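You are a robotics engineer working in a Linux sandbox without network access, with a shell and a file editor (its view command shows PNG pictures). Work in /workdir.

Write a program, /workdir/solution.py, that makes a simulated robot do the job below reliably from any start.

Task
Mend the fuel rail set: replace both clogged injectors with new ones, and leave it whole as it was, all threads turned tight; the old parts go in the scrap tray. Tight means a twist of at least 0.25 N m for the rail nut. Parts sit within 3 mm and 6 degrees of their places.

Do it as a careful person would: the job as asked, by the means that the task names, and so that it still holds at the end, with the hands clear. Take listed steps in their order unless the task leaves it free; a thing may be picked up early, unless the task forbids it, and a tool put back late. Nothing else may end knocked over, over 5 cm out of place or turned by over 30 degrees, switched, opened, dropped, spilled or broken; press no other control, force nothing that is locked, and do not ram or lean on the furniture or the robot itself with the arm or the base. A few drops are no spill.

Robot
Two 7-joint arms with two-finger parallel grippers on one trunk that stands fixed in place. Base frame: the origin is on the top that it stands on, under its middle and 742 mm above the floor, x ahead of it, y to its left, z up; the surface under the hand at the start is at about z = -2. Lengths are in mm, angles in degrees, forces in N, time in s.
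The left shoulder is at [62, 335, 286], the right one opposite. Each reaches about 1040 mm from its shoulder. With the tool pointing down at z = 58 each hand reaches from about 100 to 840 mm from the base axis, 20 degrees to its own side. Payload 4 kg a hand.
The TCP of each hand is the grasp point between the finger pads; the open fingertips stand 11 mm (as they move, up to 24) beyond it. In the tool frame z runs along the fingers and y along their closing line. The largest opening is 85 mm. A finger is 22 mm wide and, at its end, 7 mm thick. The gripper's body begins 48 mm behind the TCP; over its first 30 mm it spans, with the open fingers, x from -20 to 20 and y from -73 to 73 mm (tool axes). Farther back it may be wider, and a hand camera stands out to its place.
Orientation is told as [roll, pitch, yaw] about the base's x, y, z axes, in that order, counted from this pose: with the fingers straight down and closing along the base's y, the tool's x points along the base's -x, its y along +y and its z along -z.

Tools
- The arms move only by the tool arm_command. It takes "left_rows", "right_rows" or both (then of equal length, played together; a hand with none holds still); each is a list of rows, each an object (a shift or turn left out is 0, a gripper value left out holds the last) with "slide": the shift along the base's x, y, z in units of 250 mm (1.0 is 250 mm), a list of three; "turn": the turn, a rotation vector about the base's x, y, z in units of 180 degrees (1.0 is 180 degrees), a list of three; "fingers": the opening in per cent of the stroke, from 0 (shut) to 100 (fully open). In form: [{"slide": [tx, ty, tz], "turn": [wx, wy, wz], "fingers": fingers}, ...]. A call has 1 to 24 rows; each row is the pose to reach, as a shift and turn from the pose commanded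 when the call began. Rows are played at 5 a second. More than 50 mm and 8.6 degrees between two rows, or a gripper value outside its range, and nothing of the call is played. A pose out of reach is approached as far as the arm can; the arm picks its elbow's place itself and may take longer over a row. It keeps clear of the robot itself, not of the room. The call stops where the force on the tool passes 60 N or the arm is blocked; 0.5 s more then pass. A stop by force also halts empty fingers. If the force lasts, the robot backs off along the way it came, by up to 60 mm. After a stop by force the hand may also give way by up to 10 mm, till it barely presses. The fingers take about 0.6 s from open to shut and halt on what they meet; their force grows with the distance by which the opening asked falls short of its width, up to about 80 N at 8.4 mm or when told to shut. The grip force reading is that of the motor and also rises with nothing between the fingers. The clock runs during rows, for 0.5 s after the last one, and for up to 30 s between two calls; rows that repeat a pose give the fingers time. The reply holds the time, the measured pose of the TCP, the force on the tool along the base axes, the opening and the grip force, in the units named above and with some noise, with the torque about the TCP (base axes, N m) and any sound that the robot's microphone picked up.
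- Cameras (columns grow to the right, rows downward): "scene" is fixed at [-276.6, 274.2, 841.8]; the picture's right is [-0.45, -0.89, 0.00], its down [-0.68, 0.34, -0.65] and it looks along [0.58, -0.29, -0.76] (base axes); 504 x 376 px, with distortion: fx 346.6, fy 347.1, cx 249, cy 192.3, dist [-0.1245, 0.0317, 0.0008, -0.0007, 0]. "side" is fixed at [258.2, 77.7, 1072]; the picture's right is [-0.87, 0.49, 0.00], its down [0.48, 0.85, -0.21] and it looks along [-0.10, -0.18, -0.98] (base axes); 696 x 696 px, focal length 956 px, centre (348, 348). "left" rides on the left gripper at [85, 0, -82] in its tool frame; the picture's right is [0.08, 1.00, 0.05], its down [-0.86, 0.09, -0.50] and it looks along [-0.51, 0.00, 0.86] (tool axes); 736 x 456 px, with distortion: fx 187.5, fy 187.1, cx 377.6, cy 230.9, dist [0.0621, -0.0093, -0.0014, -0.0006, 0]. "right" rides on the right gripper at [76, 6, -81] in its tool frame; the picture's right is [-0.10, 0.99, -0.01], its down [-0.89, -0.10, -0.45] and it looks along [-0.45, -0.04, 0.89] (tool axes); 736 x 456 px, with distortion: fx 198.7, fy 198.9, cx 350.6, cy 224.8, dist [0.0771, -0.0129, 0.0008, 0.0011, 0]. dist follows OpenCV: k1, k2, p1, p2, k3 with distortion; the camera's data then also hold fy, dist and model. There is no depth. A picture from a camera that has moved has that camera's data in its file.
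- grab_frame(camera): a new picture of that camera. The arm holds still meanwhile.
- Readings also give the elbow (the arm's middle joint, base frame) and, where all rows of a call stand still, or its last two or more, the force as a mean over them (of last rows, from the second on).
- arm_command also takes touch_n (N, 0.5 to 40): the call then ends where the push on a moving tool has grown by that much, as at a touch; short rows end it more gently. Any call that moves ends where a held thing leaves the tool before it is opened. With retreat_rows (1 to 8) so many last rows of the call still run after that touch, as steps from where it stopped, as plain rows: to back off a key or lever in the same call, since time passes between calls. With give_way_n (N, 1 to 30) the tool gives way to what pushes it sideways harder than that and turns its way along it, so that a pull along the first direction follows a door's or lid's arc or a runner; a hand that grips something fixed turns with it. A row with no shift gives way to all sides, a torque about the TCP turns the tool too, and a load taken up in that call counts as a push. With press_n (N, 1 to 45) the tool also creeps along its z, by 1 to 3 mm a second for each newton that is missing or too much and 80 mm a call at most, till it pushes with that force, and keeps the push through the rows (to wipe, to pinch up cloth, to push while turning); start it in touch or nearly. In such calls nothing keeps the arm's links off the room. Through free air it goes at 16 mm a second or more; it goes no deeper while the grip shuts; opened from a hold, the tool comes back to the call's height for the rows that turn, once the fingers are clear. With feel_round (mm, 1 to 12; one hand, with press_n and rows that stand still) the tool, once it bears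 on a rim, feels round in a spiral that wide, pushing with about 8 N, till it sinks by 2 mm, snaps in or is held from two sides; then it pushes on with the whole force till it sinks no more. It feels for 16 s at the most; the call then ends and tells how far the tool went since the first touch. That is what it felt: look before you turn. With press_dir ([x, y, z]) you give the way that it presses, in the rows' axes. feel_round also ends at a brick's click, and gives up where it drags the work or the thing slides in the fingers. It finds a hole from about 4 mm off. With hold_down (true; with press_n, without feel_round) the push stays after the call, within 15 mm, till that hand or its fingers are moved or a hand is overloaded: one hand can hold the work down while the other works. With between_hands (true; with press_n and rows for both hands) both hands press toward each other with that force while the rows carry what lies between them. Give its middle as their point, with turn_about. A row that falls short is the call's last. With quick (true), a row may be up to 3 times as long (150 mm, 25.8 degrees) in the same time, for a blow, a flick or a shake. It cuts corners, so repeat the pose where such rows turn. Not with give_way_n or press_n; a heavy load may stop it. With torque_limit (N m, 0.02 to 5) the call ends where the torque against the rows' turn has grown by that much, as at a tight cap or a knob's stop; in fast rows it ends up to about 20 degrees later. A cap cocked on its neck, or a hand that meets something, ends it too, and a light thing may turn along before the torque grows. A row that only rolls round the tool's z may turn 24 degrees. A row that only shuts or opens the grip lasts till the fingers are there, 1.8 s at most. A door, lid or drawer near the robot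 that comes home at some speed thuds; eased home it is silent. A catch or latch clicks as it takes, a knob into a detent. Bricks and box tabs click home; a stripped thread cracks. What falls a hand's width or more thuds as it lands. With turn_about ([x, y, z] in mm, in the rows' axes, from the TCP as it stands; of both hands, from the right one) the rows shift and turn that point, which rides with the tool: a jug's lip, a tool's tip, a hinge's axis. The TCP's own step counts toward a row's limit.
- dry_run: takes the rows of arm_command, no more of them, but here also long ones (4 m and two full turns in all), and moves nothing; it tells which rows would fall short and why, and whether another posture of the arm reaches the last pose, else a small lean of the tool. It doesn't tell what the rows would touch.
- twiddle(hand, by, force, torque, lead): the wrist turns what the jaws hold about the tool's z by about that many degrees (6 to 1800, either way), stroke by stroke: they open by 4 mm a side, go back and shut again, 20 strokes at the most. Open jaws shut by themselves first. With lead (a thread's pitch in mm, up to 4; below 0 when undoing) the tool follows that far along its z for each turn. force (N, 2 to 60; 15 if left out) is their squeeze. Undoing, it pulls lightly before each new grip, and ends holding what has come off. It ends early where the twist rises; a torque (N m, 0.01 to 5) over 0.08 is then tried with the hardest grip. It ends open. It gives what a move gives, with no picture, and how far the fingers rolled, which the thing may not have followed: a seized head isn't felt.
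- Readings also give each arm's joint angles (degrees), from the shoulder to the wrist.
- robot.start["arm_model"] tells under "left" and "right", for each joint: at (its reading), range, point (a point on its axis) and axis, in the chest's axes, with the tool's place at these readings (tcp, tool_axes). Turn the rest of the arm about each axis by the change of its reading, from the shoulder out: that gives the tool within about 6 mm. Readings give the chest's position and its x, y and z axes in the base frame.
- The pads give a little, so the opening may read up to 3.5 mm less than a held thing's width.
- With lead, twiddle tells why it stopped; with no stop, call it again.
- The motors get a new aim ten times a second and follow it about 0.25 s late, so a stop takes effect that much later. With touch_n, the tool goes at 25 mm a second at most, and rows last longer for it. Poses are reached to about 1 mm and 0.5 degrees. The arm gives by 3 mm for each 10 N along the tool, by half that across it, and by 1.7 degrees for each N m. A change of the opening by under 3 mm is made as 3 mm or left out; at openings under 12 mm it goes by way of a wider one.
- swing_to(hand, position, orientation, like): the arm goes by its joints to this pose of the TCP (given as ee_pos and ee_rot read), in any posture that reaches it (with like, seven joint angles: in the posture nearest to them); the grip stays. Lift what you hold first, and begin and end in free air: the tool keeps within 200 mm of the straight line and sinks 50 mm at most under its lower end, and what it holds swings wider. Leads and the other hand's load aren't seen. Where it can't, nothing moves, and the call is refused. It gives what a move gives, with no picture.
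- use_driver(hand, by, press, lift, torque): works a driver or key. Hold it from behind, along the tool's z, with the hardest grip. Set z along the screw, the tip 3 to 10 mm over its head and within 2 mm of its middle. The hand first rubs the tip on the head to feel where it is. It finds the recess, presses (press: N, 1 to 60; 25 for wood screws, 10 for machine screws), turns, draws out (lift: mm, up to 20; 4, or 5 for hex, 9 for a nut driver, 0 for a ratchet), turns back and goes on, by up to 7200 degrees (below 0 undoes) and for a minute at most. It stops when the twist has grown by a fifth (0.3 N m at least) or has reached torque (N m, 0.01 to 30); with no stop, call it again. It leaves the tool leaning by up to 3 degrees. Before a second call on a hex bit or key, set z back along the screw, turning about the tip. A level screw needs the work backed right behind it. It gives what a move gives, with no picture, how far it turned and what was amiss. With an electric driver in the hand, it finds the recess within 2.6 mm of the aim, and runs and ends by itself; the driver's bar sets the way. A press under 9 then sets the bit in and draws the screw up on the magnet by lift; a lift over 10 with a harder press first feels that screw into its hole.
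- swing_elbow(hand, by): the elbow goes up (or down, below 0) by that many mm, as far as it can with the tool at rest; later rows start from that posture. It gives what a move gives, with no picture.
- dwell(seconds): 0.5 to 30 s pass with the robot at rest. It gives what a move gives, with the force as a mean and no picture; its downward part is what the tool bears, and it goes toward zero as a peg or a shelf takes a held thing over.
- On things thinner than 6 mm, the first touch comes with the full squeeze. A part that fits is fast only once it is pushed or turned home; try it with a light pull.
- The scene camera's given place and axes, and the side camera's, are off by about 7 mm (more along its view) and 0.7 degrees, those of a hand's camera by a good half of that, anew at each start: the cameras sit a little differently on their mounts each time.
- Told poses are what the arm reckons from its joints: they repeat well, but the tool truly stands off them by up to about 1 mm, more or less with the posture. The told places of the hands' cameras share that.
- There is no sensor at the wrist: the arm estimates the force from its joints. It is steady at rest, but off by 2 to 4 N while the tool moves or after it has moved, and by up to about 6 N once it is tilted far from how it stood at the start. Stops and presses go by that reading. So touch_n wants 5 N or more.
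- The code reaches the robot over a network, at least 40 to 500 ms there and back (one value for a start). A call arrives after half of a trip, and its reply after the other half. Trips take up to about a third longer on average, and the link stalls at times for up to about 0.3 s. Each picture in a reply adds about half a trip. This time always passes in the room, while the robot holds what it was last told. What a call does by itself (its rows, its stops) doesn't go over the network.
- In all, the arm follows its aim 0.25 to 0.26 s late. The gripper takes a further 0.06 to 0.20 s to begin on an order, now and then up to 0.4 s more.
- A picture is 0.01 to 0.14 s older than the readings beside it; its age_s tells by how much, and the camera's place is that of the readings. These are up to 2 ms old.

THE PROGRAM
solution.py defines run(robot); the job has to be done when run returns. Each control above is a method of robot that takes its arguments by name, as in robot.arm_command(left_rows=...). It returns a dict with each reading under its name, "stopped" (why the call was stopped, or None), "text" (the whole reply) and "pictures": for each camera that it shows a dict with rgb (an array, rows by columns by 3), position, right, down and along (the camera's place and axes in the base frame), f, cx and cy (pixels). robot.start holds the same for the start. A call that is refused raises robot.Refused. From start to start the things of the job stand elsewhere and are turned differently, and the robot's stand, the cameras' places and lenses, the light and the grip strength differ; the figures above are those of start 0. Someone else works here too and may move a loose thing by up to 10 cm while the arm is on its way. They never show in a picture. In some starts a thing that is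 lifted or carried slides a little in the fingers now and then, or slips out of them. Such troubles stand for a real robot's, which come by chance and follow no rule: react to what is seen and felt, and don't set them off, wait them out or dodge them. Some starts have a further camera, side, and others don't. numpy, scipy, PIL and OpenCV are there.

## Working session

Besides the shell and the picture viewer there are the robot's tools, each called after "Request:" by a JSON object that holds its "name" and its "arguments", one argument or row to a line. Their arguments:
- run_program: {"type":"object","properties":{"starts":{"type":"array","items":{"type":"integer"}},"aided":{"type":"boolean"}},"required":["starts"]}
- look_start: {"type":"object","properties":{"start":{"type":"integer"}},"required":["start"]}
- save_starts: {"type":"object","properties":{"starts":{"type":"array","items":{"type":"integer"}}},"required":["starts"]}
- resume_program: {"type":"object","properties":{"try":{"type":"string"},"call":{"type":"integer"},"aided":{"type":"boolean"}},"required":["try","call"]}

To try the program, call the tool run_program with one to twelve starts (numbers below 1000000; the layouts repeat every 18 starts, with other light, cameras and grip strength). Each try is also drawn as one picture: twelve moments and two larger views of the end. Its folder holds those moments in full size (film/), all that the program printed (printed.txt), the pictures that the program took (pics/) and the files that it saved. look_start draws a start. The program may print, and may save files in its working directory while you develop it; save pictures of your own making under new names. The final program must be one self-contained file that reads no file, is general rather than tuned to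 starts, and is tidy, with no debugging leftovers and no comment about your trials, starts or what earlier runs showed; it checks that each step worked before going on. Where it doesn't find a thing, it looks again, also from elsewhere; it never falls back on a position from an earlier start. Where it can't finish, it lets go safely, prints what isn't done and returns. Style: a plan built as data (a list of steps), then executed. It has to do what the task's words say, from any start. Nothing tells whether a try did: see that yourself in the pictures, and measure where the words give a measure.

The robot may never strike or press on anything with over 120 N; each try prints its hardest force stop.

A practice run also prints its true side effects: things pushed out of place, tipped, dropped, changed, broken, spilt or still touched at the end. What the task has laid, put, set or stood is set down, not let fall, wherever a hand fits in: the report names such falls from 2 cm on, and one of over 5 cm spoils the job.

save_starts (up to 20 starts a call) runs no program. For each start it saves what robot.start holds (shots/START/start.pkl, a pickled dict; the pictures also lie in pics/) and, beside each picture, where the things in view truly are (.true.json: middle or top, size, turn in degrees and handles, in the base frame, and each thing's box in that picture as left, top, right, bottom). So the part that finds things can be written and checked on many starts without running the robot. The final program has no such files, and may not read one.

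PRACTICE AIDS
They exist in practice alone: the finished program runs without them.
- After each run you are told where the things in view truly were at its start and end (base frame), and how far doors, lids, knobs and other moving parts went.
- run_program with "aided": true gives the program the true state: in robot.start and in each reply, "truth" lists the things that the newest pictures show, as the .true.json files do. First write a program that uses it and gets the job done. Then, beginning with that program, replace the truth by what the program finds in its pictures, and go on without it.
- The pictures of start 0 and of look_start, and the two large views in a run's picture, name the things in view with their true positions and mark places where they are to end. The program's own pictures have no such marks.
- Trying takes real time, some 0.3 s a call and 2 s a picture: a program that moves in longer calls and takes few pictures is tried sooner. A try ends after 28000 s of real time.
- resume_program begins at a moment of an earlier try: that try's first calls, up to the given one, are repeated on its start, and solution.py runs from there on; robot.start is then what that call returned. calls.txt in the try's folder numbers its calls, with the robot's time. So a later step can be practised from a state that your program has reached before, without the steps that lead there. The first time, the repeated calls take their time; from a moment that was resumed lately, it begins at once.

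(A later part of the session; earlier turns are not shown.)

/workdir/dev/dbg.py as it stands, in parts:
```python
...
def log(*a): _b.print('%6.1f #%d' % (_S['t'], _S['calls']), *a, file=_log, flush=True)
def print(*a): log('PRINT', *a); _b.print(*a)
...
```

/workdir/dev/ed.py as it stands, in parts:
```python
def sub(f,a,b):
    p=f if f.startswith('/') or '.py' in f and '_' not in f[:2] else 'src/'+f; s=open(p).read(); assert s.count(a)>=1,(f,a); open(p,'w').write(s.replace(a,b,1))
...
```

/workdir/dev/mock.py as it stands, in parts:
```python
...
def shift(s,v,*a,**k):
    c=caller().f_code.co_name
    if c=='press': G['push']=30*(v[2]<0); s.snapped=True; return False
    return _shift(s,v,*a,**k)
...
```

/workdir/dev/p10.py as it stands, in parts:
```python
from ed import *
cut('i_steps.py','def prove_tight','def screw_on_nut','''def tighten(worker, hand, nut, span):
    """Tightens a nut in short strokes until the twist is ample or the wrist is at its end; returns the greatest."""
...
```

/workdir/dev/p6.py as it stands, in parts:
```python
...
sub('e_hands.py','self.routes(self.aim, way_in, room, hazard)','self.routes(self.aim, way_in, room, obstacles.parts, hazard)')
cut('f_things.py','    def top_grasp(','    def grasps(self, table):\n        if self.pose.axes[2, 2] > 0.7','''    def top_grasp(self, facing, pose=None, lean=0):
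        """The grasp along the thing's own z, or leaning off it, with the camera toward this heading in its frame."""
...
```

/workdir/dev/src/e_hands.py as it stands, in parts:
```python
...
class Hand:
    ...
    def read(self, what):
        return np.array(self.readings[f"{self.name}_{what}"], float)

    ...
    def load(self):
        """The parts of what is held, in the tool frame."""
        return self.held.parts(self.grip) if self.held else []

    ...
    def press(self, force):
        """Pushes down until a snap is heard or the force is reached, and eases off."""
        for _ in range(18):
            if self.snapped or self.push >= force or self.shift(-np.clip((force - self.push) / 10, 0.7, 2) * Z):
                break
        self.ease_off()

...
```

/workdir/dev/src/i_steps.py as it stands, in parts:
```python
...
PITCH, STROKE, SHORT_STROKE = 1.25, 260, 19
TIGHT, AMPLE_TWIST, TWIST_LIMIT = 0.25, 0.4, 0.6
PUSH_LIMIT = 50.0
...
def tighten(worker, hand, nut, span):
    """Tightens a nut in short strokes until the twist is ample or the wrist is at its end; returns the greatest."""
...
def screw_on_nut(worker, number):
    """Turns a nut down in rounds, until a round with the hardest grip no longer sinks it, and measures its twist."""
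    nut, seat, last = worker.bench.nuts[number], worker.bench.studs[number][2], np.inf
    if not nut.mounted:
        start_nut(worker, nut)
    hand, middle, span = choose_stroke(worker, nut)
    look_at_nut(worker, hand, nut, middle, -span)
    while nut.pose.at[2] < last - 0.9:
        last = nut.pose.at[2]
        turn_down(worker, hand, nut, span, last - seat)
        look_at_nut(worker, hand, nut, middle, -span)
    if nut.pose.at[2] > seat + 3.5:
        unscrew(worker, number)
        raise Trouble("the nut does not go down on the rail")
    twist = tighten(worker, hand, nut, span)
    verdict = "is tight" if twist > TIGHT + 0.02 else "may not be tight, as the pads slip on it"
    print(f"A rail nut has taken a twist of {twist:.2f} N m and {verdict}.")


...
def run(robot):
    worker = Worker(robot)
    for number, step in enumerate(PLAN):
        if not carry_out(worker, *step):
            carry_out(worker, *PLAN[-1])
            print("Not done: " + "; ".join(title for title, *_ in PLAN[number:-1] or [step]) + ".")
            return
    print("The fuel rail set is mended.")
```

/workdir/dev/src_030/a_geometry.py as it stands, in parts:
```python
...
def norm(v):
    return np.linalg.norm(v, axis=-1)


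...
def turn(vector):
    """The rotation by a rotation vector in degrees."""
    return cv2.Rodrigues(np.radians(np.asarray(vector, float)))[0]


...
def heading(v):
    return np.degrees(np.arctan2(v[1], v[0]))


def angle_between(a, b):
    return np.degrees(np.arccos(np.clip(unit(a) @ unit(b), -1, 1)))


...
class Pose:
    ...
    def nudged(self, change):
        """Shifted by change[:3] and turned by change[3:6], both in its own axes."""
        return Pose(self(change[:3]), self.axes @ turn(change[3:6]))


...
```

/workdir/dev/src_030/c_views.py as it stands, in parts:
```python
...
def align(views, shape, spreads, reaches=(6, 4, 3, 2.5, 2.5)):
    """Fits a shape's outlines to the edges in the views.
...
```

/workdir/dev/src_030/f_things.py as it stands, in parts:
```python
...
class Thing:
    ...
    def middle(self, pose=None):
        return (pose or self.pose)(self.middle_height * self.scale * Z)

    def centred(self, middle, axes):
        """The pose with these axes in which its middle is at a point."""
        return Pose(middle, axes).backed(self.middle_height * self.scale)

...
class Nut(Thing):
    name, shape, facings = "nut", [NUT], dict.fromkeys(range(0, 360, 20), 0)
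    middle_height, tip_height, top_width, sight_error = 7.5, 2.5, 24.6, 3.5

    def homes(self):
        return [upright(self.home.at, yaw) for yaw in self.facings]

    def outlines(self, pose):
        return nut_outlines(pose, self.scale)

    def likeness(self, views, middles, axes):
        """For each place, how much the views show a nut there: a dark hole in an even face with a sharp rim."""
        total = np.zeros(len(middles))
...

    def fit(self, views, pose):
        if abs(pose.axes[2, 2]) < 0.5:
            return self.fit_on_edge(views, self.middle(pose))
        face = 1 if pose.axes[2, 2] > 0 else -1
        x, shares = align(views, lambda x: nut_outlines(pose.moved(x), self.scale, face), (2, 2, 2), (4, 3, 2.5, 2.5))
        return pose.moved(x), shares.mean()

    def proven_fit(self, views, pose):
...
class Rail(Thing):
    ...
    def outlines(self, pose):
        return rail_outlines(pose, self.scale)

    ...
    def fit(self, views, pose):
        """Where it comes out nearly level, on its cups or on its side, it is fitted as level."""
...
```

```bash
cd /workdir/dev && python3 - <<'E'
import glob,json
for d in sorted(glob.glob('/workdir/shots/*'),key=lambda s:int(s.split('/')[-1])):
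    T={}
    for f in glob.glob(d+'/**/*.true.json',recursive=True):
        j=json.load(open(f)); 
        for t in (j if isinstance(j,list) else j.get('things',[])):
            if 'injector' in t['name'] and 'centre' in t and t['centre'][2]<60: T[tuple(t['centre'])]=t.get('tilt')
    print(d.split('/')[-1],[(round(k[0]),round(k[1]),round(k[2]),v) for k,v in T.items()])
E
head -30 ../runs/036_start121/log.txt | cut -c1-120 | grep -v follow; grep -n "SEE injector\|STEP\|PRINT" ../runs/036_start121/log.txt | cut -c1-140 | head -40
```

```text
0 [(279, 148, 8, 94), (33, 201, 8, 90)]
1 [(149, 164, -1, 90), (294, 259, -1, 90)]
2 [(425, 419, 5, 90), (342, 391, 6, 82)]
3 [(198, 427, 4, 90), (184, 56, 6, 90)]
4 [(84, 145, 7, 90), (109, 225, 7, 90)]
5 [(199, 7, 5, 90), (198, 399, 5, 90)]
6 [(84, 177, 2, 90), (168, 48, 2, 90)]
7 [(355, 344, 6, 90), (185, 173, 7, 90)]
8 [(285, 106, 3, 90), (309, 278, 4, 90)]
9 [(154, 317, 1, 90), (416, 295, 1, 90)]
10 [(142, -7, 8, 90), (418, 133, 8, 90)]
11 [(124, 214, 3, 90), (414, 120, 3, 90)]
12 [(226, 383, 4, 90), (153, 93, 4, 90)]
13 [(323, 132, 28, 0), (369, 236, 7, 90)]
14 [(92, 240, 6, 90), (51, 176, 4, 90)]
15 [(125, 86, 8, 90), (243, 321, 8, 90)]
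16 [(140, 115, 6, 90), (243, 343, 9, 90)]
17 [(109, -26, 4, 90), (287, 143, 4, 90)]
18 [(276, 146, 8, 97), (33, 204, 8, 90)]
31 [(323, 132, 28, 0), (372, 233, 9, 90)]
1010 [(425, 419, 5, 90), (340, 393, 5, 83)]
500005 [(150, 166, -1, 90), (294, 261, -1, 90)]
   0.0 #0 STEP find the set, the tray and the new injectors
  12.3 #4    R unwind<send_to_rest<go [ 370.3 -540.4  379.8] [ -0.1  -0.2 120.3] g 85.3 F [ 0 -1  0] T 0.08 q [-32   8  
  44.3 #17    view 1 left look<survey<find_everything
  44.3 #17    view 2 left look<survey<find_everything
  44.3 #17    view 3 left look<survey<find_everything
  44.3 #17    view 4 left look<survey<find_everything
  73.2 #30    view 5 right look<survey<find_everything
  73.2 #30    view 6 right look<survey<find_everything
  73.2 #30    view 7 right look<survey<find_everything
  73.2 #30    view 8 right look<survey<find_everything
  73.2 #30 SEE injector find match 0.58 [323.5 132.2  29.1] yaw 129.4 tilt 1.0 cpu 2.9
  73.2 #30 SEE injector find match 0.68 [360.3 240.2   7.7] yaw 114.5 tilt 95.4 cpu 2.7
  73.2 #30 STEP take off the first rail nut
1:   0.0 #0 STEP find the set, the tray and the new injectors
26:  73.2 #30 SEE injector find match 0.58 [323.5 132.2  29.1] yaw 129.4 tilt 1.0 cpu 2.9
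27:  73.2 #30 SEE injector find match 0.68 [360.3 240.2   7.7] yaw 114.5 tilt 95.4 cpu 2.7
28:  73.2 #30 STEP take off the first rail nut
87: 215.0 #88 STEP take off the second rail nut
151: 371.7 #151 PRINT Trouble in the step 'take off the second rail nut': the nut slipped out of the right hand.
154: 374.9 #153 STEP take off the second rail nut
195: 465.6 #195 STEP take off the rail
218: 515.6 #218 STEP scrap the first clogged injector
227: 529.1 #227 SEE injector fit_in_hand [268.6 100.3  70.1] yaw -97.1 tilt 1.2 grip [-1.3  0.  80.3] chg [-1.   0.   2.3] [-0.  -1.   4.3] 
241: 559.4 #243 SEE injector find match 0.83 [ 234.9 -218.6   19.4] yaw -80.7 tilt 85.8 cpu 0.4
242: 559.4 #243 STEP scrap the second clogged injector
250: 574.1 #251 SEE injector fit_in_hand [261.3 -38.6  69.5] yaw -97.1 tilt 0.9 grip [-1.   0.  80.5] chg [-0.8  0.   2.9] [-0.  -0.8  4.3] 
265: 608.4 #268 SEE injector find match 0.84 [ 227.2 -247.3   17.8] yaw 51.3 tilt 92.8 cpu 0.5
266: 608.4 #268 STEP fit the first new injector
271: 620.3 #274 SEE injector find match 0.72 [323.5 131.4  27.8] yaw 130.4 tilt 2.4 cpu 0.8
278: 638.1 #282 SEE injector fit match 0.74 [322.9 132.4  28.5] yaw 126.7 tilt 1.3 cpu 0.1
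279: 638.1 #282 SEE injector fit match 0.76 [323.2 132.2  32. ] yaw 124.8 tilt 3.8 cpu 0.0
285: 645.4 #287 SEE injector fit_in_hand [323.2 132.3  28.6] yaw 129.5 tilt 0.6 grip [ 2.2 -0.  78.1] chg [ 1.8 -0.  -0.2] [-0.   1.8 -2.8] 
292: 663.4 #294 SEE injector fit_in_hand [268.7  99.4 100.9] yaw -87.0 tilt 0.4 grip [ 0.7 -0.  79.3] chg [ 0.3 -0.   1.1] [-0.   0.3 -5.8] 
299: 672.3 #300 SEE injector fit_in_hand [268.5 101.1  95.9] yaw -92.4 tilt 4.9 grip [ 3.5 -0.  75.5] chg [ 3.1 -0.  -2.7] [-0.1  3.1 -3.7] 
306: 680.9 #306 SEE injector fit_in_hand [267.7 101.1  94.5] yaw -89.1 tilt 0.1 grip [ 1.5 -0.  72.8] chg [ 1.1 -0.  -5.4] [-0.   1.1 -4.5] 
312: 688.0 #311 SEE injector fit_in_hand [268.5  96.   91.6] yaw -88.1 tilt 2.1 grip [-2.2 -0.  72.2] chg [-2.6 -0.  -6.1] [ 0.1 -2.6 -6.5] 
318: 695.0 #316 SEE injector fit_in_hand [270.8  99.2  90.7] yaw -87.5 tilt 1.6 grip [-5.5 -0.  72.4] chg [-5.9 -0.  -5.8] [ 0.5 -5.9 -9.2] 
324: 702.0 #321 SEE injector fit_in_hand [266.3 104.9  87.2] yaw -106.6 tilt 10.7 grip [ 3.  -0.  77.2] chg [ 2.6 -0.  -1. ] [0.2 2.6 7.2] c
341: 721.8 #337 PRINT Trouble in the step 'fit the first new injector': the injector does not snap into its seat.
343: 724.0 #338 STEP fit the first new injector
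347: 733.6 #342 PRINT Trouble in the step 'fit the first new injector': the injector slipped out of the right hand.
350: 736.6 #344 STEP fit the first new injector
360: 762.8 #356 SEE injector find match 0.87 [114.3 -34.2   6. ] yaw 82.1 tilt 89.0 cpu 0.8
369: 786.1 #367 SEE injector find match 0.88 [112.8 -33.9   5.8] yaw 91.4 tilt 90.6 cpu 0.8
373: 793.0 #371 SEE injector fit match 0.88 [112.7 -34.1   5.5] yaw 85.4 tilt 89.9 cpu 0.1
374: 793.0 #371 SEE injector fit match 0.89 [112.5 -34.1   5.1] yaw 84.7 tilt 89.8 cpu 0.0
381: 808.9 #378 PRINT Trouble in the step 'fit the first new injector': the injector slipped out of the right hand.
384: 812.1 #380 STEP fit the first new injector
392: 826.4 #389 SEE injector find match 0.81 [185.7 -35.8  11. ] yaw 79.1 tilt 87.5 cpu 0.8
398: 839.7 #396 SEE injector find match 0.83 [186.3 -35.    7.9] yaw -113.4 tilt 89.1 cpu 0.8
406: 865.5 #405 SEE injector fit match 0.78 [186.2 -35.9   8. ] yaw -138.7 tilt 87.1 cpu 0.1
407: 865.5 #405 SEE injector fit match 0.85 [187.2 -36.6   5.5] yaw -112.7 tilt 89.0 cpu 0.0
420: 895.3 #420 SEE injector fit match 0.86 [144.6 -15.9 355.1] yaw -130.5 tilt 36.7 cpu 0.1
```

```bash
cd /workdir/dev && cp -r src src_036 && cat ed.py mk.sh mall.sh && cat > p11.py <<'E'
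from ed import *
sub('f_things','''    def fit(self, views, pose):
        x, shares = align(views, lambda x: self.outlines(self.nudged(pose, x)), (4, 4, 4, 5, 5, 20))
        pose = self.nudged(pose, x)
''','''    def fit(self, views, pose):
        """Where it comes out nearly upright, it is taken to stand."""
        x, shares = align(views, lambda x: self.outlines(self.nudged(pose, x)), (4, 4, 4, 5, 5, 20))
        pose = self.nudged(pose, x)
        if angle_between(pose.axes[:, 2], Z) < 5:
            pose = self.centred(self.middle(pose), turn(Z * heading(pose.axes[:, 0])))
''')
sub('e_hands','''        """Pushes down until a snap is heard or the force is reached, and eases off."""
        for _ in range(18):
            if self.snapped or self.push >= force or self.shift(-np.clip((force - self.push) / 10, 0.7, 2) * Z):
                break
''','''        """Pushes down until a snap is heard, the force is reached or the tool is driven aside, and eases off."""
        for _ in range(18):
            is_over = self.snapped or self.push >= force or norm((self.pose.at - self.aim.at)[:2]) > 5.5
            if is_over or self.shift(-np.clip((force - self.push) / 10, 0.7, 2) * Z):
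                break
''')
E
cat > t54.py <<'E'
import re,glob,numpy as np
np.set_printoptions(precision=1,suppress=True,linewidth=200)
def vs(l): return [np.array(x.split(),float) for x in re.findall(r'\[([^\]]*)\]',l)]
B=[];C=[];D=[]
for f in sorted(glob.glob('/workdir/runs/03[056]_start*/log.txt')):
    L=open(f).read().split('\n'); st=0; aim=None
    for l in L:
        if 'let_go<hand_over' in l: st=1
        if 'SEE injector fit_in_hand' in l:
            v=vs(l)
            if st==1: st=2
            elif st==2: B.append(np.r_[v[2],v[3]]); st=3
            elif st==3: C.append(np.r_[v[2],v[3]]-B[-1]); st=0
        if 'PRINT' in l: st=0
        if 'follow<move<settle' in l or ('shift<feel' in l and 'stopped' in l): aim=vs(l)[0]
        if 'shift<press' in l: D.append((round(float(np.linalg.norm((vs(l)[0]-aim)[:2])),1),f.split('/')[-2],l.split()[1],l.split()[3]))
B=np.array(B);C=np.array(C)
print('bias',len(B),B.mean(0),B.std(0)); print('later',len(C),np.median(C,0),C.std(0)); print(np.sort(C[:,4]))
print(sorted(D)[-30:])
E
python3 t54.py
```

```text
def sub(f,a,b):
    p=f if f.startswith('/') or '.py' in f and '_' not in f[:2] else 'src/'+f; s=open(p).read(); assert s.count(a)>=1,(f,a); open(p,'w').write(s.replace(a,b,1))
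def cut(f,a,b,new):
    """replace from the start of a up to (not including) b"""
    p='src/'+f; s=open(p).read(); i=s.index(a); j=s.index(b,i+1) if b else len(s); open(p,'w').write(s[:i]+new+s[j:])
#!/bin/bash
# mk.sh [experiment.py] : builds solution.py with instrumentation
cd /workdir/dev; (for f in src/[a-z]*.py; do cat $f; echo; echo; done; cat dbg.py $@) > ../solution.py; python3 -c "compile(open('/workdir/solution.py').read(),'s','exec')"; date
a=${1:-0}; n=${2:-18}; export OMP_NUM_THREADS=1 OPENBLAS_NUM_THREADS=1
(python3 mock.py $(seq $a $((a+n/2-1))) > /tmp/m1 2>&1 &  python3 mock.py $(seq $((a+n/2)) $((a+n-1))) > /tmp/m2 2>&1; wait); cat /tmp/m1 /tmp/m2 | grep -v "^Trouble\|^Not done" | sed -z 's/The fuel rail set is mended.\n */ok /g' | cut -c1-200
bias 71 [-0.8 -0.1 25.  -0.3 -0.5  0.1] [ 1.2  0.5 36.7  0.8  1.   0.9]
later 68 [ 0.4  0.  -0.4  0.   0.  -0.3] [1.1 0.  0.8 0.8 0.8 1.3]
[-2.  -1.7 -1.1 -1.1 -1.  -0.7 -0.6 -0.6 -0.4 -0.4 -0.3 -0.2 -0.2 -0.1 -0.1 -0.   0.  -0.   0.  -0.   0.   0.  -0.   0.   0.  -0.   0.  -0.   0.   0.  -0.   0.   0.  -0.   0.  -0.   0.   0.  -0.
  0.   0.1  0.1  0.2  0.2  0.3  0.4  0.4  0.5  0.5  0.5  0.5  0.6  0.6  0.6  0.7  0.9  0.9  0.9  1.1  1.2  1.2  1.2  1.3  1.4  2.1  2.2  2.2  2.9]
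[(1.7, '035_start117', '#390', 'shift<press<snap_in'), (1.7, '036_start122', '#380', 'shift<press<snap_in'), (1.9, '036_start118', '#459', 'shift<press<snap_in'), (2.1, '030_start117', '#295', 'shift<press<snap_in'), (2.2, '030_start109', '#415', 'shift<press<snap_in'), (2.3, '030_start117', '#296', 'shift<press<snap_in'), (2.3, '035_start112', '#362', 'shift<press<snap_in'), (2.4, '030_start117', '#363', 'shift<press<snap_in'), (2.5, '030_start117', '#297', 'shift<press<snap_in'), (2.5, '035_start117', '#317', 'shift<press<snap_in'), (2.5, '036_start118', '#460', 'shift<press<snap_in'), (2.5, '036_start118', '#461', 'shift<press<snap_in'), (2.5, '036_start122', '#381', 'shift<press<snap_in'), (2.6, '030_start109', '#416', 'shift<press<snap_in'), (2.7, '030_start109', '#417', 'shift<press<snap_in'), (2.7, '030_start117', '#299', 'shift<press<snap_in'), (2.7, '035_start112', '#363', 'shift<press<snap_in'), (2.8, '030_start117', '#298', 'shift<press<snap_in'), (3.4, '036_start121', '#325', 'shift<press<snap_in'), (4.0, '036_start121', '#326', 'shift<press<snap_in'), (4.6, '036_start121', '#327', 'shift<press<snap_in'), (6.3, '036_start121', '#328', 'shift<press<snap_in'), (7.7, '036_start121', '#329', 'shift<press<snap_in'), (8.6, '036_start121', '#330', 'shift<press<snap_in'), (10.2, '036_start121', '#331', 'shift<press<snap_in'), (10.9, '036_start121', '#332', 'shift<press<snap_in'), (11.3, '036_start121', '#333', 'shift<press<snap_in'), (11.6, '036_start121', '#336', 'shift<press<snap_in'), (11.8, '036_start121', '#334', 'shift<press<snap_in'), (12.2, '036_start121', '#335', 'shift<press<snap_in')]
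```

```bash
cd /workdir/dev && sed -i "s/sub('f_things'/sub('f_things.py'/; s/sub('e_hands'/sub('e_hands.py'/; s/> 5.5/> 5/" p11.py && python3 p11.py && diff -r src_036 src; cat src/g_bench.py | head -250
```

```text
diff -r src_036/e_hands.py src/e_hands.py
224c224
<         """Pushes down until a snap is heard or the force is reached, and eases off."""
---
>         """Pushes down until a snap is heard, the force is reached or the tool is driven aside, and eases off."""
226c226,227
<             if self.snapped or self.push >= force or self.shift(-np.clip((force - self.push) / 10, 0.7, 2) * Z):
---
>             is_over = self.snapped or self.push >= force or norm((self.pose.at - self.aim.at)[:2]) > 5
>             if is_over or self.shift(-np.clip((force - self.push) / 10, 0.7, 2) * Z):
diff -r src_036/f_things.py src/f_things.py
316a317
>         """Where it comes out nearly upright, it is taken to stand."""
318a320,321
>         if angle_between(pose.axes[:, 2], Z) < 5:
>             pose = self.centred(self.middle(pose), turn(Z * heading(pose.axes[:, 0])))
# ---------------------------------------------------------------- the bench

def find_set(views):
    """The manifold's frame and the scale of the set, from the mounted rail; None if it isn't seen."""
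    rough = blue_streak(views, RAIL_HEIGHT + 20, 250)
    if rough is None:
        return None
    pose = rough[0] if rough[0].axes[0, 1] > 0 else rough[0].turned(Z * 180)

    def rail(x):
        return pose.nudged((*x[:3], 0, 0, x[3])) @ upright(-22 * x[4] * Z)

    def shape(x):
        nuts = [rail(x)(np.array([stud, 0, 32]) * x[4]) for stud in STUDS]
        return rail_outlines(rail(x), x[4], [nut + NUT * x[4] for nut in nuts])[:1] + [
            outline for nut in nuts for outline in nut_outlines(upright(nut), x[4])]

    fits = []
    for start in ((0, 0, 0, 0, scale) for scale in (0.92, 0.97, 1.02, 1.07)):
        x, shares = align(views, lambda x: shape(x + start), (8, 5, 8, 2, 0.04))
        fits.append((shares[0] + shares[1:].mean(), x + start))
    x = max(fits, key=lambda fit: fit[0])[1]
    return rail(x) @ upright(-RAIL_HEIGHT * x[4] * Z), x[4]


def find_tray(views, table):
    """The square scrap tray's pose and half its side; None if it isn't seen."""
    chart, rim = (Chart(*WORK_AREA, table + height, 2.5) for height in (0, TRAY_HEIGHT))
    red = np.minimum(*(level.votes(views, lambda view: view.mask("red")) for level in (chart, rim)))
    for pose, (length, width) in map(rectangle, chart.patches(red > 0.55, 6000, 40000)):
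        if length < 1.5 * width:
            def tray(x):
                return pose.nudged((x[0], x[1], 0, 0, 0, x[2])), (length + width) / 4 + x[3]

            def shape(x):
                placed, half = tray(x)
                return [("red", [placed(box((-half, half), (-half, half), (0, TRAY_HEIGHT)))], [])]

            return tray(align(views, shape, (8, 8, 5, 8), (8, 6, 4, 3, 3))[0])
    return None


def find_holder(views, frame, scale):
    """The parts of the spares holder, a black plate with two pale sockets beside the manifold, if it is seen."""
    places = frame(box(np.r_[-360:-190:3, 190:360:3], np.arange(-90, 90, 3), (0,)))
    plate = np.vstack([box((-19, 19), np.linspace(-54, 54, 6), (4,)), box((-8, 8), (-54, 54), (4,))])
    sockets = np.vstack([lathe((21, 10.5), sides=6) + (0, y, 0) for y in (-32, 32)])
    around = np.vstack([box((-29, 29), np.linspace(-54, 54, 4), (0,)), box((-12, 12), (-64, 64), (0,))])
    pale, dark = (offsets * scale @ frame.axes.T for offsets in (np.vstack([sockets, around]), plate))
    contrasts = contrast(views, places, pale, dark)
    if contrasts.max() < 0.35:
        return []

    def holder(x):
        return Pose(places[contrasts.argmax()] + (*x, 0), frame.axes).place(HOLDER, scale)

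    def shape(x):
        plate, *sockets = holder(x)
        return [("dark", [plate], sockets), ("light", sockets, [])]

    return holder(align(views, shape, (3, 3), (3, 2.5, 2))[0])


def find_leaflet(views, frame):
    """The space that the leaflet takes up behind the manifold, from print that two views both show.

    If too little of it is matched, that is all the space in which it may stand.
    """
    sheet = frame @ Pose(180 * Y, turn(X * (90 - LEAFLET_LEAN)))
    grid = sheet(Chart((-450, 450), (0, 340), 0, 1.0).points)
    sift, features, points = cv2.SIFT_create(contrastThreshold=0.02), [], []
    for view in views:
        pixels = view.project(grid)
        clear = cv2.erode(np.uint8(sample(view.clear, pixels) > 0.99), np.ones((9, 9)))
        spots, descriptors = sift.detectAndCompute(np.uint8(sample(view.tint("light"), pixels).clip(0, 255)), clear)
        if len(spots) > 2:
            rays = unit([grid[round(spot.pt[1]), round(spot.pt[0])] - view.camera.at for spot in spots])
            features.append((view.camera.at, rays, descriptors))
    for (eye, rays, descriptors), (other_eye, other_rays, others) in itertools.combinations(features, 2):
        for best, second in cv2.BFMatcher().knnMatch(descriptors, others, k=2):
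            a, b = rays[best.queryIdx], other_rays[best.trainIdx]
            if best.distance < 0.8 * second.distance and angle_between(a, b) > 8:
                ways = np.column_stack([a, -b, unit(np.cross(a, b))])
                along, other_along, miss = np.linalg.solve(ways, other_eye - eye)
                if abs(miss) < 6 and min(along, other_along) > 0:
                    points.append(eye + along * a)
    points = np.array([point for point in points if 15 < frame.local(point)[2] < 320]).reshape(-1, 3)
    best = np.zeros((0, 3))
    for yaw, foot in itertools.product(range(-24, 25), range(100, 320, 3)):
        stand = frame @ upright(foot * Y, yaw)
        local = stand.local(points)
        on_sheet = local[abs(local[:, 1] - local[:, 2] * np.tan(np.radians(LEAFLET_LEAN))) < 6]
        if len(on_sheet) > len(best):
            best, pose = on_sheet, stand
    if len(best) < 25:
        return (frame @ upright(125 * Y))(LEAFLET * (400, 1, 1))
    left, right = np.percentile(best[:, 0], (0.5, 99.5))
    half = max((right - left) / 2 + 35, LEAFLET_WIDTH - (right - left) / 2)
    return (pose @ upright((left + right) / 2 * X))(LEAFLET * (half, 1, 1))


def plain_table(views, chart):
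    """Which points of a chart the views show as bare table: even, and of the colour that most of it has."""
    def plain(view):
        logs = np.log(cv2.GaussianBlur(view.rgb, (0, 0), 1.5) + 10)
        hues = logs - logs.mean(2, keepdims=True)
        pixels = view.project(chart.points[view.shows(chart.points)]).astype(int)
        usual = np.median(hues[pixels[:, 1], pixels[:, 0]], axis=0) if len(pixels) else ORIGIN
        even = cv2.morphologyEx(logs.mean(2), cv2.MORPH_GRADIENT, np.ones((5, 5))) < 0.15
        return (even & (norm(hues - usual) < 0.08)) & view.clear

    return chart.votes(views, plain) > 0.6


def green_places(views, table):
    """Places on the table where the views agree that something green lies or stands, the likeliest first."""
    places = []
    for height in (10, 38):
        chart = Chart(*WORK_AREA, table + height, 2.5)
        votes = chart.votes(views, lambda view: view.mask("green"))
        for level in (0.3, 0.6):
            places += [(len(patch) * level, patch.mean(0)) for patch in chart.patches(votes > level, 100, 2500)]
    chosen = []
    for _, place in sorted(places, key=lambda place: -place[0]):
        if all(norm((place - other)[:2]) > 28 for other in chosen):
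            chosen.append(place)
    return chosen


def find_spares(views, table, scale):
    """The loose new injectors, the likeliest first."""
    spares = []
    for place in green_places(views, table)[:5]:
        patch = place + box((-8, 0, 8), (-8, 0, 8), (0,))
        showing = [view for view in views if sample(view.mask("green"), view.project(patch)).mean() > 0.15]
        spare = Injector(upright(place), scale, mounted=False)
        spare.pose, match = spare.find(showing, place, 30, table)
        if match > FAINT_MATCH and all(norm(spare.middle() - other.middle()) > 18 for other in spares):
            spares.append(spare)
    return spares


class Bench:
    """What is known about the table and the things on it."""

    def __init__(self, views):
        found = find_set(views)
        if found is None:
            raise Trouble("the fuel rail is not in view")
        self.frame, self.scale = found
        self.rail = Rail(self.spot(0, RAIL_HEIGHT), self.scale)
        self.nuts = [Nut(self.spot(x, NUT_HEIGHT), self.scale) for x in STUDS]
        self.studs = [nut.pose.at for nut in self.nuts]
        self.seated = [Injector(self.spot(x, SEAT_HEIGHT), self.scale) for x in SEATS]
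        self.leaflet = find_leaflet(views, self.frame)
        views = [view.without([self.leaflet] + self.rail.parts()) for view in views]
        self.clogged_seats = self.find_clogged(views)
        for seat in self.clogged_seats:
            self.seated[seat].tint = "brown"
        views = [view.without(part for injector in self.seated for part in injector.parts()) for view in views]
        self.tray, self.tray_half = find_tray(views, self.table) or (None, None)
        self.spares = find_spares(views, self.table, self.scale)[:2]
        if self.tray is None or len(self.spares) < 2:
            raise Trouble("the scrap tray or a new injector is not in view")
        views = [view.without(self.frame.place(MANIFOLD, self.scale)) for view in views]
        self.holder = find_holder(views, self.frame, self.scale)
        self.chart = Chart((60, 700), (-620, 620), self.table, 5)
        near_set = (abs(self.frame.local(self.chart.points)[..., :2]) < (550, 380)).all(2)
        self.bare = plain_table(views, self.chart) & near_set
        self.things = [self.rail, *self.nuts, *self.seated, *self.spares]

    def find_clogged(self, views):
        """The two seats whose injectors are not green."""
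        greens = np.array([injector.overlap(views) for injector in self.seated])
        order = np.argsort(greens)
        if greens[order[2]] < 0.15 + greens[order[1]]:
            raise Trouble("the clogged injectors cannot be told from the good ones")
        return sorted(order[:2])

    @property
    def table(self):
        return self.frame.at[2]

    def spot(self, x, height):
        return self.frame @ upright(np.array([x, 0, height]) * self.scale)

    def fit_to_ear(self, views, number):
        """Takes the set's height from close views of the rail's ear under a nut, and the stud's place from the nut."""
        covers = [part for nut in self.nuts for part in nut.parts()]

        def shape(x):
            return rail_outlines(self.rail.pose.nudged((0, x[0], x[1], 0, 0, x[2])), self.scale, covers)[:1]

        rise = align(views, shape, (2, 3, 0.5))[0][1] * Z
        self.frame, self.rail.pose = self.frame.moved(rise), self.rail.pose.moved(rise)
        self.studs[number] = np.array([*self.nuts[number].pose.at[:2], self.spot(0, NUT_HEIGHT).at[2]])

    def fit_to_studs(self):
        """Takes the manifold's frame from where the studs were seen to come through the rail's ears."""
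        first, second = self.studs
        self.scale = norm(second - first) / (STUDS[1] - STUDS[0])
        self.frame = upright((first + second) / 2 - NUT_HEIGHT * self.scale * Z, heading(second - first))
        self.rail.pose = self.spot(0, RAIL_HEIGHT)
        for injector, x in zip(self.seated, SEATS):
            injector.pose = injector.home = self.spot(x, SEAT_HEIGHT)
        for thing in self.things:
            thing.scale = self.scale

    def tray_parts(self):
        wall = box((self.tray_half - 6, self.tray_half), (-self.tray_half, self.tray_half), (0, TRAY_HEIGHT + 1))
        return [self.tray.turned(Z * way)(wall) for way in range(0, 360, 90)]

    def is_in_tray(self, thing):
        return abs(self.tray.local(thing.middle())[:2]).max() < self.tray_half - 8

    def parts(self, leave_out):
        """All that stands on the table."""
        things = [thing for thing in self.things if thing not in leave_out and not thing.lost]
        return (self.frame.place(MANIFOLD, self.scale) + [self.leaflet] + self.tray_parts() + self.holder
                + [part for thing in things for part in thing.parts()])

    def lookalikes(self, thing):
        """The parts that could be taken for a thing."""
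        others = [other for other in self.things if other.name == thing.name and other is not thing]
        leaflet_pictures = (3 * self.leaflet + self.leaflet.mean(0)) / 4
        fixtures = self.holder[1:] + [leaflet_pictures] if thing in self.nuts else STAND_PARTS
        return [part for other in others for part in other.parts()] + fixtures

    def free_room(self, leave_out):
        """A function that tells how far points are from anything that is not bare table."""
        def cells(points):
            return ((points - self.chart.points[0, 0]) / self.chart.step)[..., 1::-1]

        free = np.pad(np.uint8(self.bare)[1:-1, 1:-1], 1)
        for part in self.parts(leave_out) + STAND_PARTS:
            paint(free, cells(part), 0)
        room = cv2.distanceTransform(free, cv2.DIST_L2, 5) * self.chart.step
        return lambda points: sample(room, cells(points))

    def hazard(self, points):
        """How hard it is to fetch what falls at these points: most among the runners and behind them."""
        x, y, height = self.frame.local(points).T
        from_runners = np.hypot((abs(x) - 130).clip(0), (20 - y).clip(0))
        cramped = np.exp(-self.free_room(self.things)(points) / 25)
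        return (0.2 + 0.4 * cramped + np.exp(-from_runners / 50)) * (1 + height / 300)
```

```bash
cd /workdir/dev && cat src/a_geometry.py src/b_robot_model.py src/d_parts.py
```

```text
"""Mends the fuel rail set: nuts and rail off, clogged injectors out, new ones in, rail and nuts back on.

Lengths are in mm and angles in degrees. Part sizes are nominal; the set's own scale is measured.
"""
import contextlib
import copy
import functools
import itertools
from dataclasses import dataclass, replace

import cv2
import numpy as np
from scipy.ndimage import map_coordinates
from scipy.optimize import least_squares
from scipy.spatial import ConvexHull
from scipy.spatial.transform import Rotation

# ---------------------------------------------------------------- geometry

X, Y, Z = np.eye(3)
ORIGIN = np.zeros(3)
DOWN = np.diag([-1.0, 1.0, -1.0])


class Trouble(Exception):
    """A step has not worked."""


class NoRoom(Trouble):
    """No arm can get to a place; nothing has been touched."""


def norm(v):
    return np.linalg.norm(v, axis=-1)


def unit(v):
    return np.asarray(v, float) / np.maximum(norm(v), 1e-12)[..., None]


def turn(vector):
    """The rotation by a rotation vector in degrees."""
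    return cv2.Rodrigues(np.radians(np.asarray(vector, float)))[0]


def turn_vector(axes):
    return Rotation.from_matrix(axes).as_rotvec(degrees=True)


def heading(v):
    return np.degrees(np.arctan2(v[1], v[0]))


def angle_between(a, b):
    return np.degrees(np.arccos(np.clip(unit(a) @ unit(b), -1, 1)))


def wrap(angle):
    return (angle + 180) % 360 - 180


def axes_from(z, x):
    """Axes with this z, and with x as near to the given one as can be."""
    z = unit(z)
    x = unit(x - z * (x @ z))
    return np.column_stack([x, np.cross(z, x), z])


def tilted(axes, tilt):
    """The axes turned the shortest way until their z is at this angle to the vertical."""
    return turn(unit(np.cross(axes[:, 2], Z)) * (angle_between(axes[:, 2], Z) - tilt)) @ axes


@dataclass(frozen=True, eq=False)
class Pose:
    """A place and three axes (columns). Calling it maps points out of its frame."""
    at: np.ndarray
    axes: np.ndarray

    def __call__(self, points):
        return np.asarray(points, float) @ self.axes.T + self.at

    def __matmul__(self, other):
        return Pose(self(other.at), self.axes @ other.axes)

    def place(self, parts, scale=1.0):
        return [self(part * scale) for part in parts]

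    def local(self, points):
        return (np.asarray(points, float) - self.at) @ self.axes

    def inverse(self):
        return Pose(self.local(ORIGIN), self.axes.T)

    def moved(self, shift):
        return Pose(self.at + shift, self.axes)

    def turned(self, vector):
        return Pose(self.at, turn(vector) @ self.axes)

    def backed(self, distance):
        """Drawn back along its own z."""
        return self.moved(-distance * self.axes[:, 2])

    def way_to(self, other):
        """The shift and the rotation vector that lead to another pose."""
        return other.at - self.at, turn_vector(other.axes @ self.axes.T)

    def nudged(self, change):
        """Shifted by change[:3] and turned by change[3:6], both in its own axes."""
        return Pose(self(change[:3]), self.axes @ turn(change[3:6]))


def upright(at, yaw=0.0):
    return Pose(np.asarray(at, float), turn(Z * yaw))


def from_above(at, facing):
    """The pose of a tool that points down, with its camera toward this heading."""
    return Pose(np.asarray(at, float), axes_from(-Z, turn(Z * facing) @ X))


def box(xs, ys, zs):
    return np.array(list(itertools.product(xs, ys, zs)), float)


def lathe(*rings, sides=24):
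    """The vertices of rings (z, radius) round the z axis."""
    a = np.arange(sides) * 2 * np.pi / sides
    return np.vstack([np.column_stack([r * np.cos(a), r * np.sin(a), np.full(sides, z)]) for z, r in rings])


def rod(start, end, radius):
    along = np.subtract(end, start, dtype=float)
    pose = Pose(np.asarray(start, float), axes_from(along, np.eye(3)[abs(along).argmin()]))
    return pose(lathe((0, radius), (norm(along), radius), sides=12))


def wireframe(parts, spacing):
    """Points along the edges and face diagonals of convex parts."""
    points = []
    for part in parts:
        edges = {edge for face in ConvexHull(part).simplices for edge in itertools.combinations(sorted(face), 2)}
        points += [part] + [np.linspace(part[a], part[b], int(norm(part[a] - part[b]) / spacing) + 2)[1:-1]
                            for a, b in edges]
    return np.vstack(points)


class Solid:
    """Convex parts, given by their vertices and grown by margins, to which distances can be measured."""

    def __init__(self, parts, margins=0.0):
        self.parts = list(parts)
        margins = np.broadcast_to(margins, len(self.parts))[:, None]
        self.faces = [np.unique(ConvexHull(part).equations.round(5), axis=0) - margin * (0, 0, 0, 1)
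                      for part, margin in zip(self.parts, margins)]
        self.lows = np.array([part.min(0) for part in self.parts]) - margins
        self.highs = np.array([part.max(0) for part in self.parts]) + margins

    def clearance(self, points, enough=60.0):
        """The least distance of the points, negative inside; off edges and corners it errs on the short side."""
        points = np.ascontiguousarray(points.T)
        apart = np.maximum(self.lows - points.max(1), points.min(1) - self.highs).max(1)
        for k in np.argsort(apart):
            if apart[k] >= enough:
                break
            outside = np.maximum(self.lows[k, :, None] - points, points - self.highs[k, :, None]).max(0)
            near = outside < enough
            beyond = (self.faces[k][:, :3] @ points[:, near] + self.faces[k][:, 3:]).max(0)
            enough = np.maximum(beyond, outside[near]).min(initial=enough)
        return float(enough)
# ---------------------------------------------------------------- the robot's shape

OPEN = 85.3
SHOULDER = np.array([60.0, 330.0, 285.6])
UPPER_ARM, FOREARM, HAND_LENGTH = 420.8, 314.4, 309.5
JOINTS_EASY = np.array([(-120, 120), (-60, 90), (-1, 1), (25, 134), (-100, 100), (28, 100), (-110, 110)])
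JOINTS_POSSIBLE = np.array([(-165, 165), (-110, 120), (-2, 2), (10, 142), (-150, 150), (12, 113), (-150, 150)])
JOINT_LEVERS = np.array([1, 1, 0, 0.8, 0.5, 0.6, 0.25])
WRIST_PARTS = [lathe((-135, 40), (-350, 50), sides=12), box((30, 74), (-47, 47), (-170, -133)),
               box((30, 115), (-24, 24), (-128, -68))]
STAND_PARTS = ([lathe((-15, 60), (135, 60)), box((-115, 0), (-36, 36), (85, 135)),
                rod((-20, 0, 100), (-100, 0, 750), 32)]
               + [part + SHOULDER * (1, side, 0) for side in (-1, 1)
                  for part in (box((-52, 52), (-52, 52), (-15, 6)), lathe((0, 48), (200, 48), (250, 58), (335, 58)))])


def fingertip(gap):
    """How far the fingertips stand beyond the TCP at this opening."""
    return np.sqrt(57.15 ** 2 - (gap / 2 - 5.4) ** 2) - 32.3


def gripper_parts(gap):
    """The gripper as convex parts in the tool frame."""
    h, t = gap / 2, fingertip(gap)
    knuckle = box((-13.5, 13.5), (h + 21, h + 31), (t - 55, t - 46))
    hinge = box((-19.5, 19.5), (h + 1, h + 13), (t - 50, t - 39))
    finger = [box((-11, 11), (h, h + 7), (t - 38, t)),
              box((-7.5, 7.5), (h + 6, h + 14), (t - 42, t - 5)),
              np.vstack([knuckle, hinge * (0.7, 1, 1)]),
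              np.vstack([knuckle, box((-13.5, 13.5), (50, 63 + h / 8), (-68 - h / 2, -60 - h / 2))]),
              np.vstack([hinge, box((-19.5, 19.5), (7, 19), (-83, -72))])]
    return finger + [part * (1, -1, 1) for part in finger] + [lathe((-56, 30), (-73, 40), (-135, 40), sides=12)]


@functools.lru_cache(maxsize=None)
def hand_points(gap):
    """Points all over the gripper, its camera and the wrist, in the tool frame."""
    return np.vstack([wireframe(gripper_parts(gap), 12), wireframe(WRIST_PARTS, 30)])


def joints_for(side, tool):
    """The joint angles that give a tool pose with the elbow up (side: 1 left, -1 right)."""
    wrist = tool.backed(HAND_LENGTH).at - SHOULDER * (1, side, 1)
    bend = np.arccos(np.clip((wrist @ wrist - UPPER_ARM ** 2 - FOREARM ** 2) / (2 * UPPER_ARM * FOREARM), -1, 1))
    lean = np.arctan2(norm(wrist[:2]), wrist[2])
    lean -= np.arctan2(FOREARM * np.sin(bend), UPPER_ARM + FOREARM * np.cos(bend))
    m = (turn(Z * heading(wrist)) @ turn(Y * np.degrees(lean + bend))).T @ tool.axes * (-1, -1, 1)
    rest = [lean, 0, bend, side * np.arctan2(m[1, 2], m[0, 2]), np.arccos(np.clip(m[2, 2], -1, 1)),
            side * np.arctan2(m[2, 1], -m[2, 0])]
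    return np.array([-side * heading(wrist), *np.degrees(rest)])


def tool_for(side, joints):
    """The inverse of joints_for."""
    upper = turn(Z * -side * joints[0]) @ turn(Y * joints[1])
    fore = upper @ turn(Y * joints[3])
    axes = fore @ turn(Z * side * joints[4]) @ turn(Y * joints[5]) @ turn(Z * (side * joints[6] + 180))
    wrist = SHOULDER * (1, side, 1) + UPPER_ARM * upper[:, 2] + FOREARM * fore[:, 2]
    return Pose(wrist + HAND_LENGTH * axes[:, 2], axes)


def elbow_for(side, tool):
    joints = joints_for(side, tool)
    return SHOULDER * (1, side, 1) + turn(Z * -side * joints[0]) @ turn(Y * joints[1]) @ (UPPER_ARM * Z)


def strain(side, tool):
    """0 for an easy posture, 1 more for each joint that is close to its end, infinite out of reach."""
    shares = ((joints_for(side, tool)[:, None] - JOINTS_EASY) / (JOINTS_POSSIBLE - JOINTS_EASY)).max(1).clip(0)
    return np.inf if shares.max() > 1 else float(shares @ shares)
# ---------------------------------------------------------------- the parts' shapes

# The manifold's frame: on the table between the studs, x along the row, y toward the plenum.
SEATS, STUDS = (-108, -36, 36, 108), (-158, 158)
SEAT_HEIGHT, RAIL_HEIGHT, NUT_HEIGHT, STUD_TOP = 45.4, 100.0, 131.0, 143.0
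MANIFOLD = ([box((-176, 176), (-25, 25), (0, 42)), rod((-130, 103, 38), (125, 103, 38), 27),
             box((124, 130), (75, 131), (0, 68))]
            + [rod((x, 0, 43), (x, 0, 58), 14) for x in SEATS]
            + [rod((x, 26, 24), (x, 84, 40), 15) for x in SEATS]
            + [part + (x, 0, 0) for x in STUDS for part in (
                box((-20, 20), (-50, 50), (0, 4)), box((-6, 6), (-45, 45), (4, 8)),
                rod((0, 0, 43), (0, 0, 126), 10), rod((0, 0, 126), (0, 0, STUD_TOP), 3))])

# The rail, from the middle of its cups' rims.
RAIL_TUBE = np.vstack([box((-129, 129), (-11, 11), (13, 29)), box((-129, 129), (-9, 9), (31,))])
RAIL_EARS = [part for x in STUDS for part in (box((0.81 * x, x), (-7.8, 7.8), (26, 31)),
                                              lathe((26, 11), (31, 11)) + (x, 0, 0))]
RAIL_CUPS = [lathe((0, 10.3), (13, 10.3)) + (x, 0, 0) for x in SEATS]
RAIL_VALVE = [lathe((31, 6.5), (35.5, 6.5), sides=6), lathe((35.5, 4.7), (45.5, 4.7))]
RAIL = [RAIL_TUBE, *RAIL_EARS, *RAIL_CUPS, *RAIL_VALVE]

# A nut, from the boss on its underside. Its faces are told by their rims and holes,
# and by rings that lie in the hole, on the face, inside the rim and outside it.
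NUT = lathe((0, 8.7), (3.5, 12.5), (15, 12.5))
NUT_EDGES = {1: [("any", lathe((15, 11.8))), ("dark", lathe((15, 4.1)))],
             -1: [("any", lathe((3.5, 12))), ("dark", lathe((0, 4.1)))]}
NUT_RINGS = {1: lathe((15, 2.5), (15, 8), (15, 10), (15, 14), sides=16),
             -1: lathe((0, 2.5), (0, 6.7), (3.5, 10.5), (3.5, 14.5), sides=16)}

# Points on a nut's side as seen from its x, and points just beside it.
NUT_ARC = np.array([turn(Z * way) @ (12.5, 0, 0) for way in (-59, -31, -10, 10, 31, 59)])
NUT_SIDE = [np.vstack([NUT_ARC + 5.5 * Z, NUT_ARC + 9.5 * Z, NUT_ARC + 13.5 * Z, NUT_ARC[1:-1] / 2 + 1.5 * Z]),
            np.vstack([NUT_ARC + 17.5 * Z, NUT_ARC[::5] + 1.5 * Z, NUT_ARC[1:-1] / 2 - 2.5 * Z,
                       box((0,), (-15, 15), (5.5, 9.5, 13.5))])]

# An injector, from the tip of its nozzle, with the connector toward -y.
CONNECTOR = Pose(46.0 * Z, turn(X * 23.5))
INJECTOR_BODY = [lathe((23, 9.9), (50.8, 9.9), (54, 7.5)), CONNECTOR(box((-6.9, 6.9), (-19, -6), (-4.4, 4.4)))]
INJECTOR_ENDS = [lathe((0.5, 5), (3, 6.5), (13.5, 6.5)), lathe((13.5, 8.9), (23, 8.9)),
                 lathe((54, 6.4), (61, 6.4), (64, 4.3))]
INJECTOR_RINGS = [lathe((7.8, 6.8)), lathe((59.5, 6.7))]
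INJECTOR_SOCKET = [CONNECTOR(box((-5.5, 5.5), (-19.4, -18.4), (-4, 4)))]
INJECTOR = INJECTOR_BODY + INJECTOR_ENDS

# The spares holder, from the table under its middle.
HOLDER = [box((-24, 24), (-59, 59), (0, 4))] + [lathe((4, 14), (21, 14)) + (0, y, 0) for y in (-32, 32)]

TRAY_HEIGHT, TRAY_SIDES = 36.0, (112, 150)

# The leaflet's stand, from the middle of its front edge; x runs from -1 to 1 over its width.
LEAFLET = np.vstack([box((-1, 1), (-8, 215), (0,)), box((-1, 1), (150, 215), (297,))])
LEAFLET_LEAN, LEAFLET_WIDTH = 28.0, 430.0
```

```bash
cd /workdir/dev && cat > p12.py <<'E'
from ed import *
sub('i_steps.py','TIGHT, AMPLE_TWIST, TWIST_LIMIT = 0.25, 0.4, 0.6','TIGHT, TWIST_ERROR, AMPLE_TWIST, TWIST_LIMIT = 0.25, 0.02, 0.4, 0.6')
sub('i_steps.py','''    twist = tighten(worker, hand, nut, span)
    verdict = "is tight" if twist > TIGHT + 0.02 else "may not be tight, as the pads slip on it"
    print(f"A rail nut has taken a twist of {twist:.2f} N m and {verdict}.")
''','''    nut.twist = tighten(worker, hand, nut, span)
    print(f"A rail nut has taken a twist of {nut.twist:.2f} N m.")
''')
sub('i_steps.py','''    print("The fuel rail set is mended.")''','''    if min(nut.twist for nut in worker.bench.nuts) < TIGHT + TWIST_ERROR:
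        print("Not done: the pads slip on a rail nut before it is surely tight.")
    else:
        print("The fuel rail set is mended.")''')
sub('f_things.py','''    middle_height, tip_height, top_width, sight_error = 7.5, 2.5, 24.6, 3.5
''','''    middle_height, tip_height, top_width, sight_error = 7.5, 2.5, 24.6, 3.5
    twist = 0.0
''')
E
python3 p12.py && timeout 570 bash mall.sh | tail -22; grep -c mended /tmp/m1 /tmp/m2
```

```text
ok sim 1176 cpu 24 Pr289/0 Tr40 Pr237/0 Tr40 l:side r14 A1 r:side r9 A1
11 A rail nut has taken a twist of 0.40 N m.
A rail nut has taken a twist of 0.40 N m.
ok sim 1149 cpu 24 Pl339/0 Tl40 Pr283/0 Tr52 r:side r30 A1 l:side r6 A0
12 A rail nut has taken a twist of 0.40 N m.
A rail nut has taken a twist of 0.40 N m.
ok sim 1172 cpu 24 Pl335/0 Tl40 Pr351/0 Tr40 r:side r34 A0 S35/0s r:side r25 A1
13 A rail nut has taken a twist of 0.40 N m.
A rail nut has taken a twist of 0.40 N m.
ok sim 1141 cpu 21 Pl315/0 Tl40 S40/0s Pl423/0 Tl40 S32/0s r:side r11 A0
14 A rail nut has taken a twist of 0.40 N m.
A rail nut has taken a twist of 0.40 N m.
ok sim 1162 cpu 24 Pr364/0 Tr52 Pr328/0 Tr52 S44/0s S37/0s r:side r1 S22/0s A3 r:side r6 A1 S23/0s S23/0s
15 A rail nut has taken a twist of 0.40 N m.
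A rail nut has taken a twist of 0.40 N m.
ok sim 1163 cpu 24 Pr392/0 Tr52 Pr305/0 Tr40 r:side r31 A0 r:side r36 A0
16 A rail nut has taken a twist of 0.40 N m.
A rail nut has taken a twist of 0.40 N m.
ok sim 1153 cpu 23 Pl259/0 Tl40 Pr430/0 Tr40 l:side r7 A1 r:side r4 S21/0s A1
17 A rail nut has taken a twist of 0.40 N m.
A rail nut has taken a twist of 0.40 N m.
ok sim 1215 cpu 25 Pl393/0 Tl40 S35/0s Pr222/0 Tr40 l:side r3 A0 r:side r24 A0 S31/0s S30/0s
/tmp/m1:9
/tmp/m2:9
```

```bash
cd /workdir/dev && ./mk.sh
```

```text
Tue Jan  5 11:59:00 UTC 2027
```

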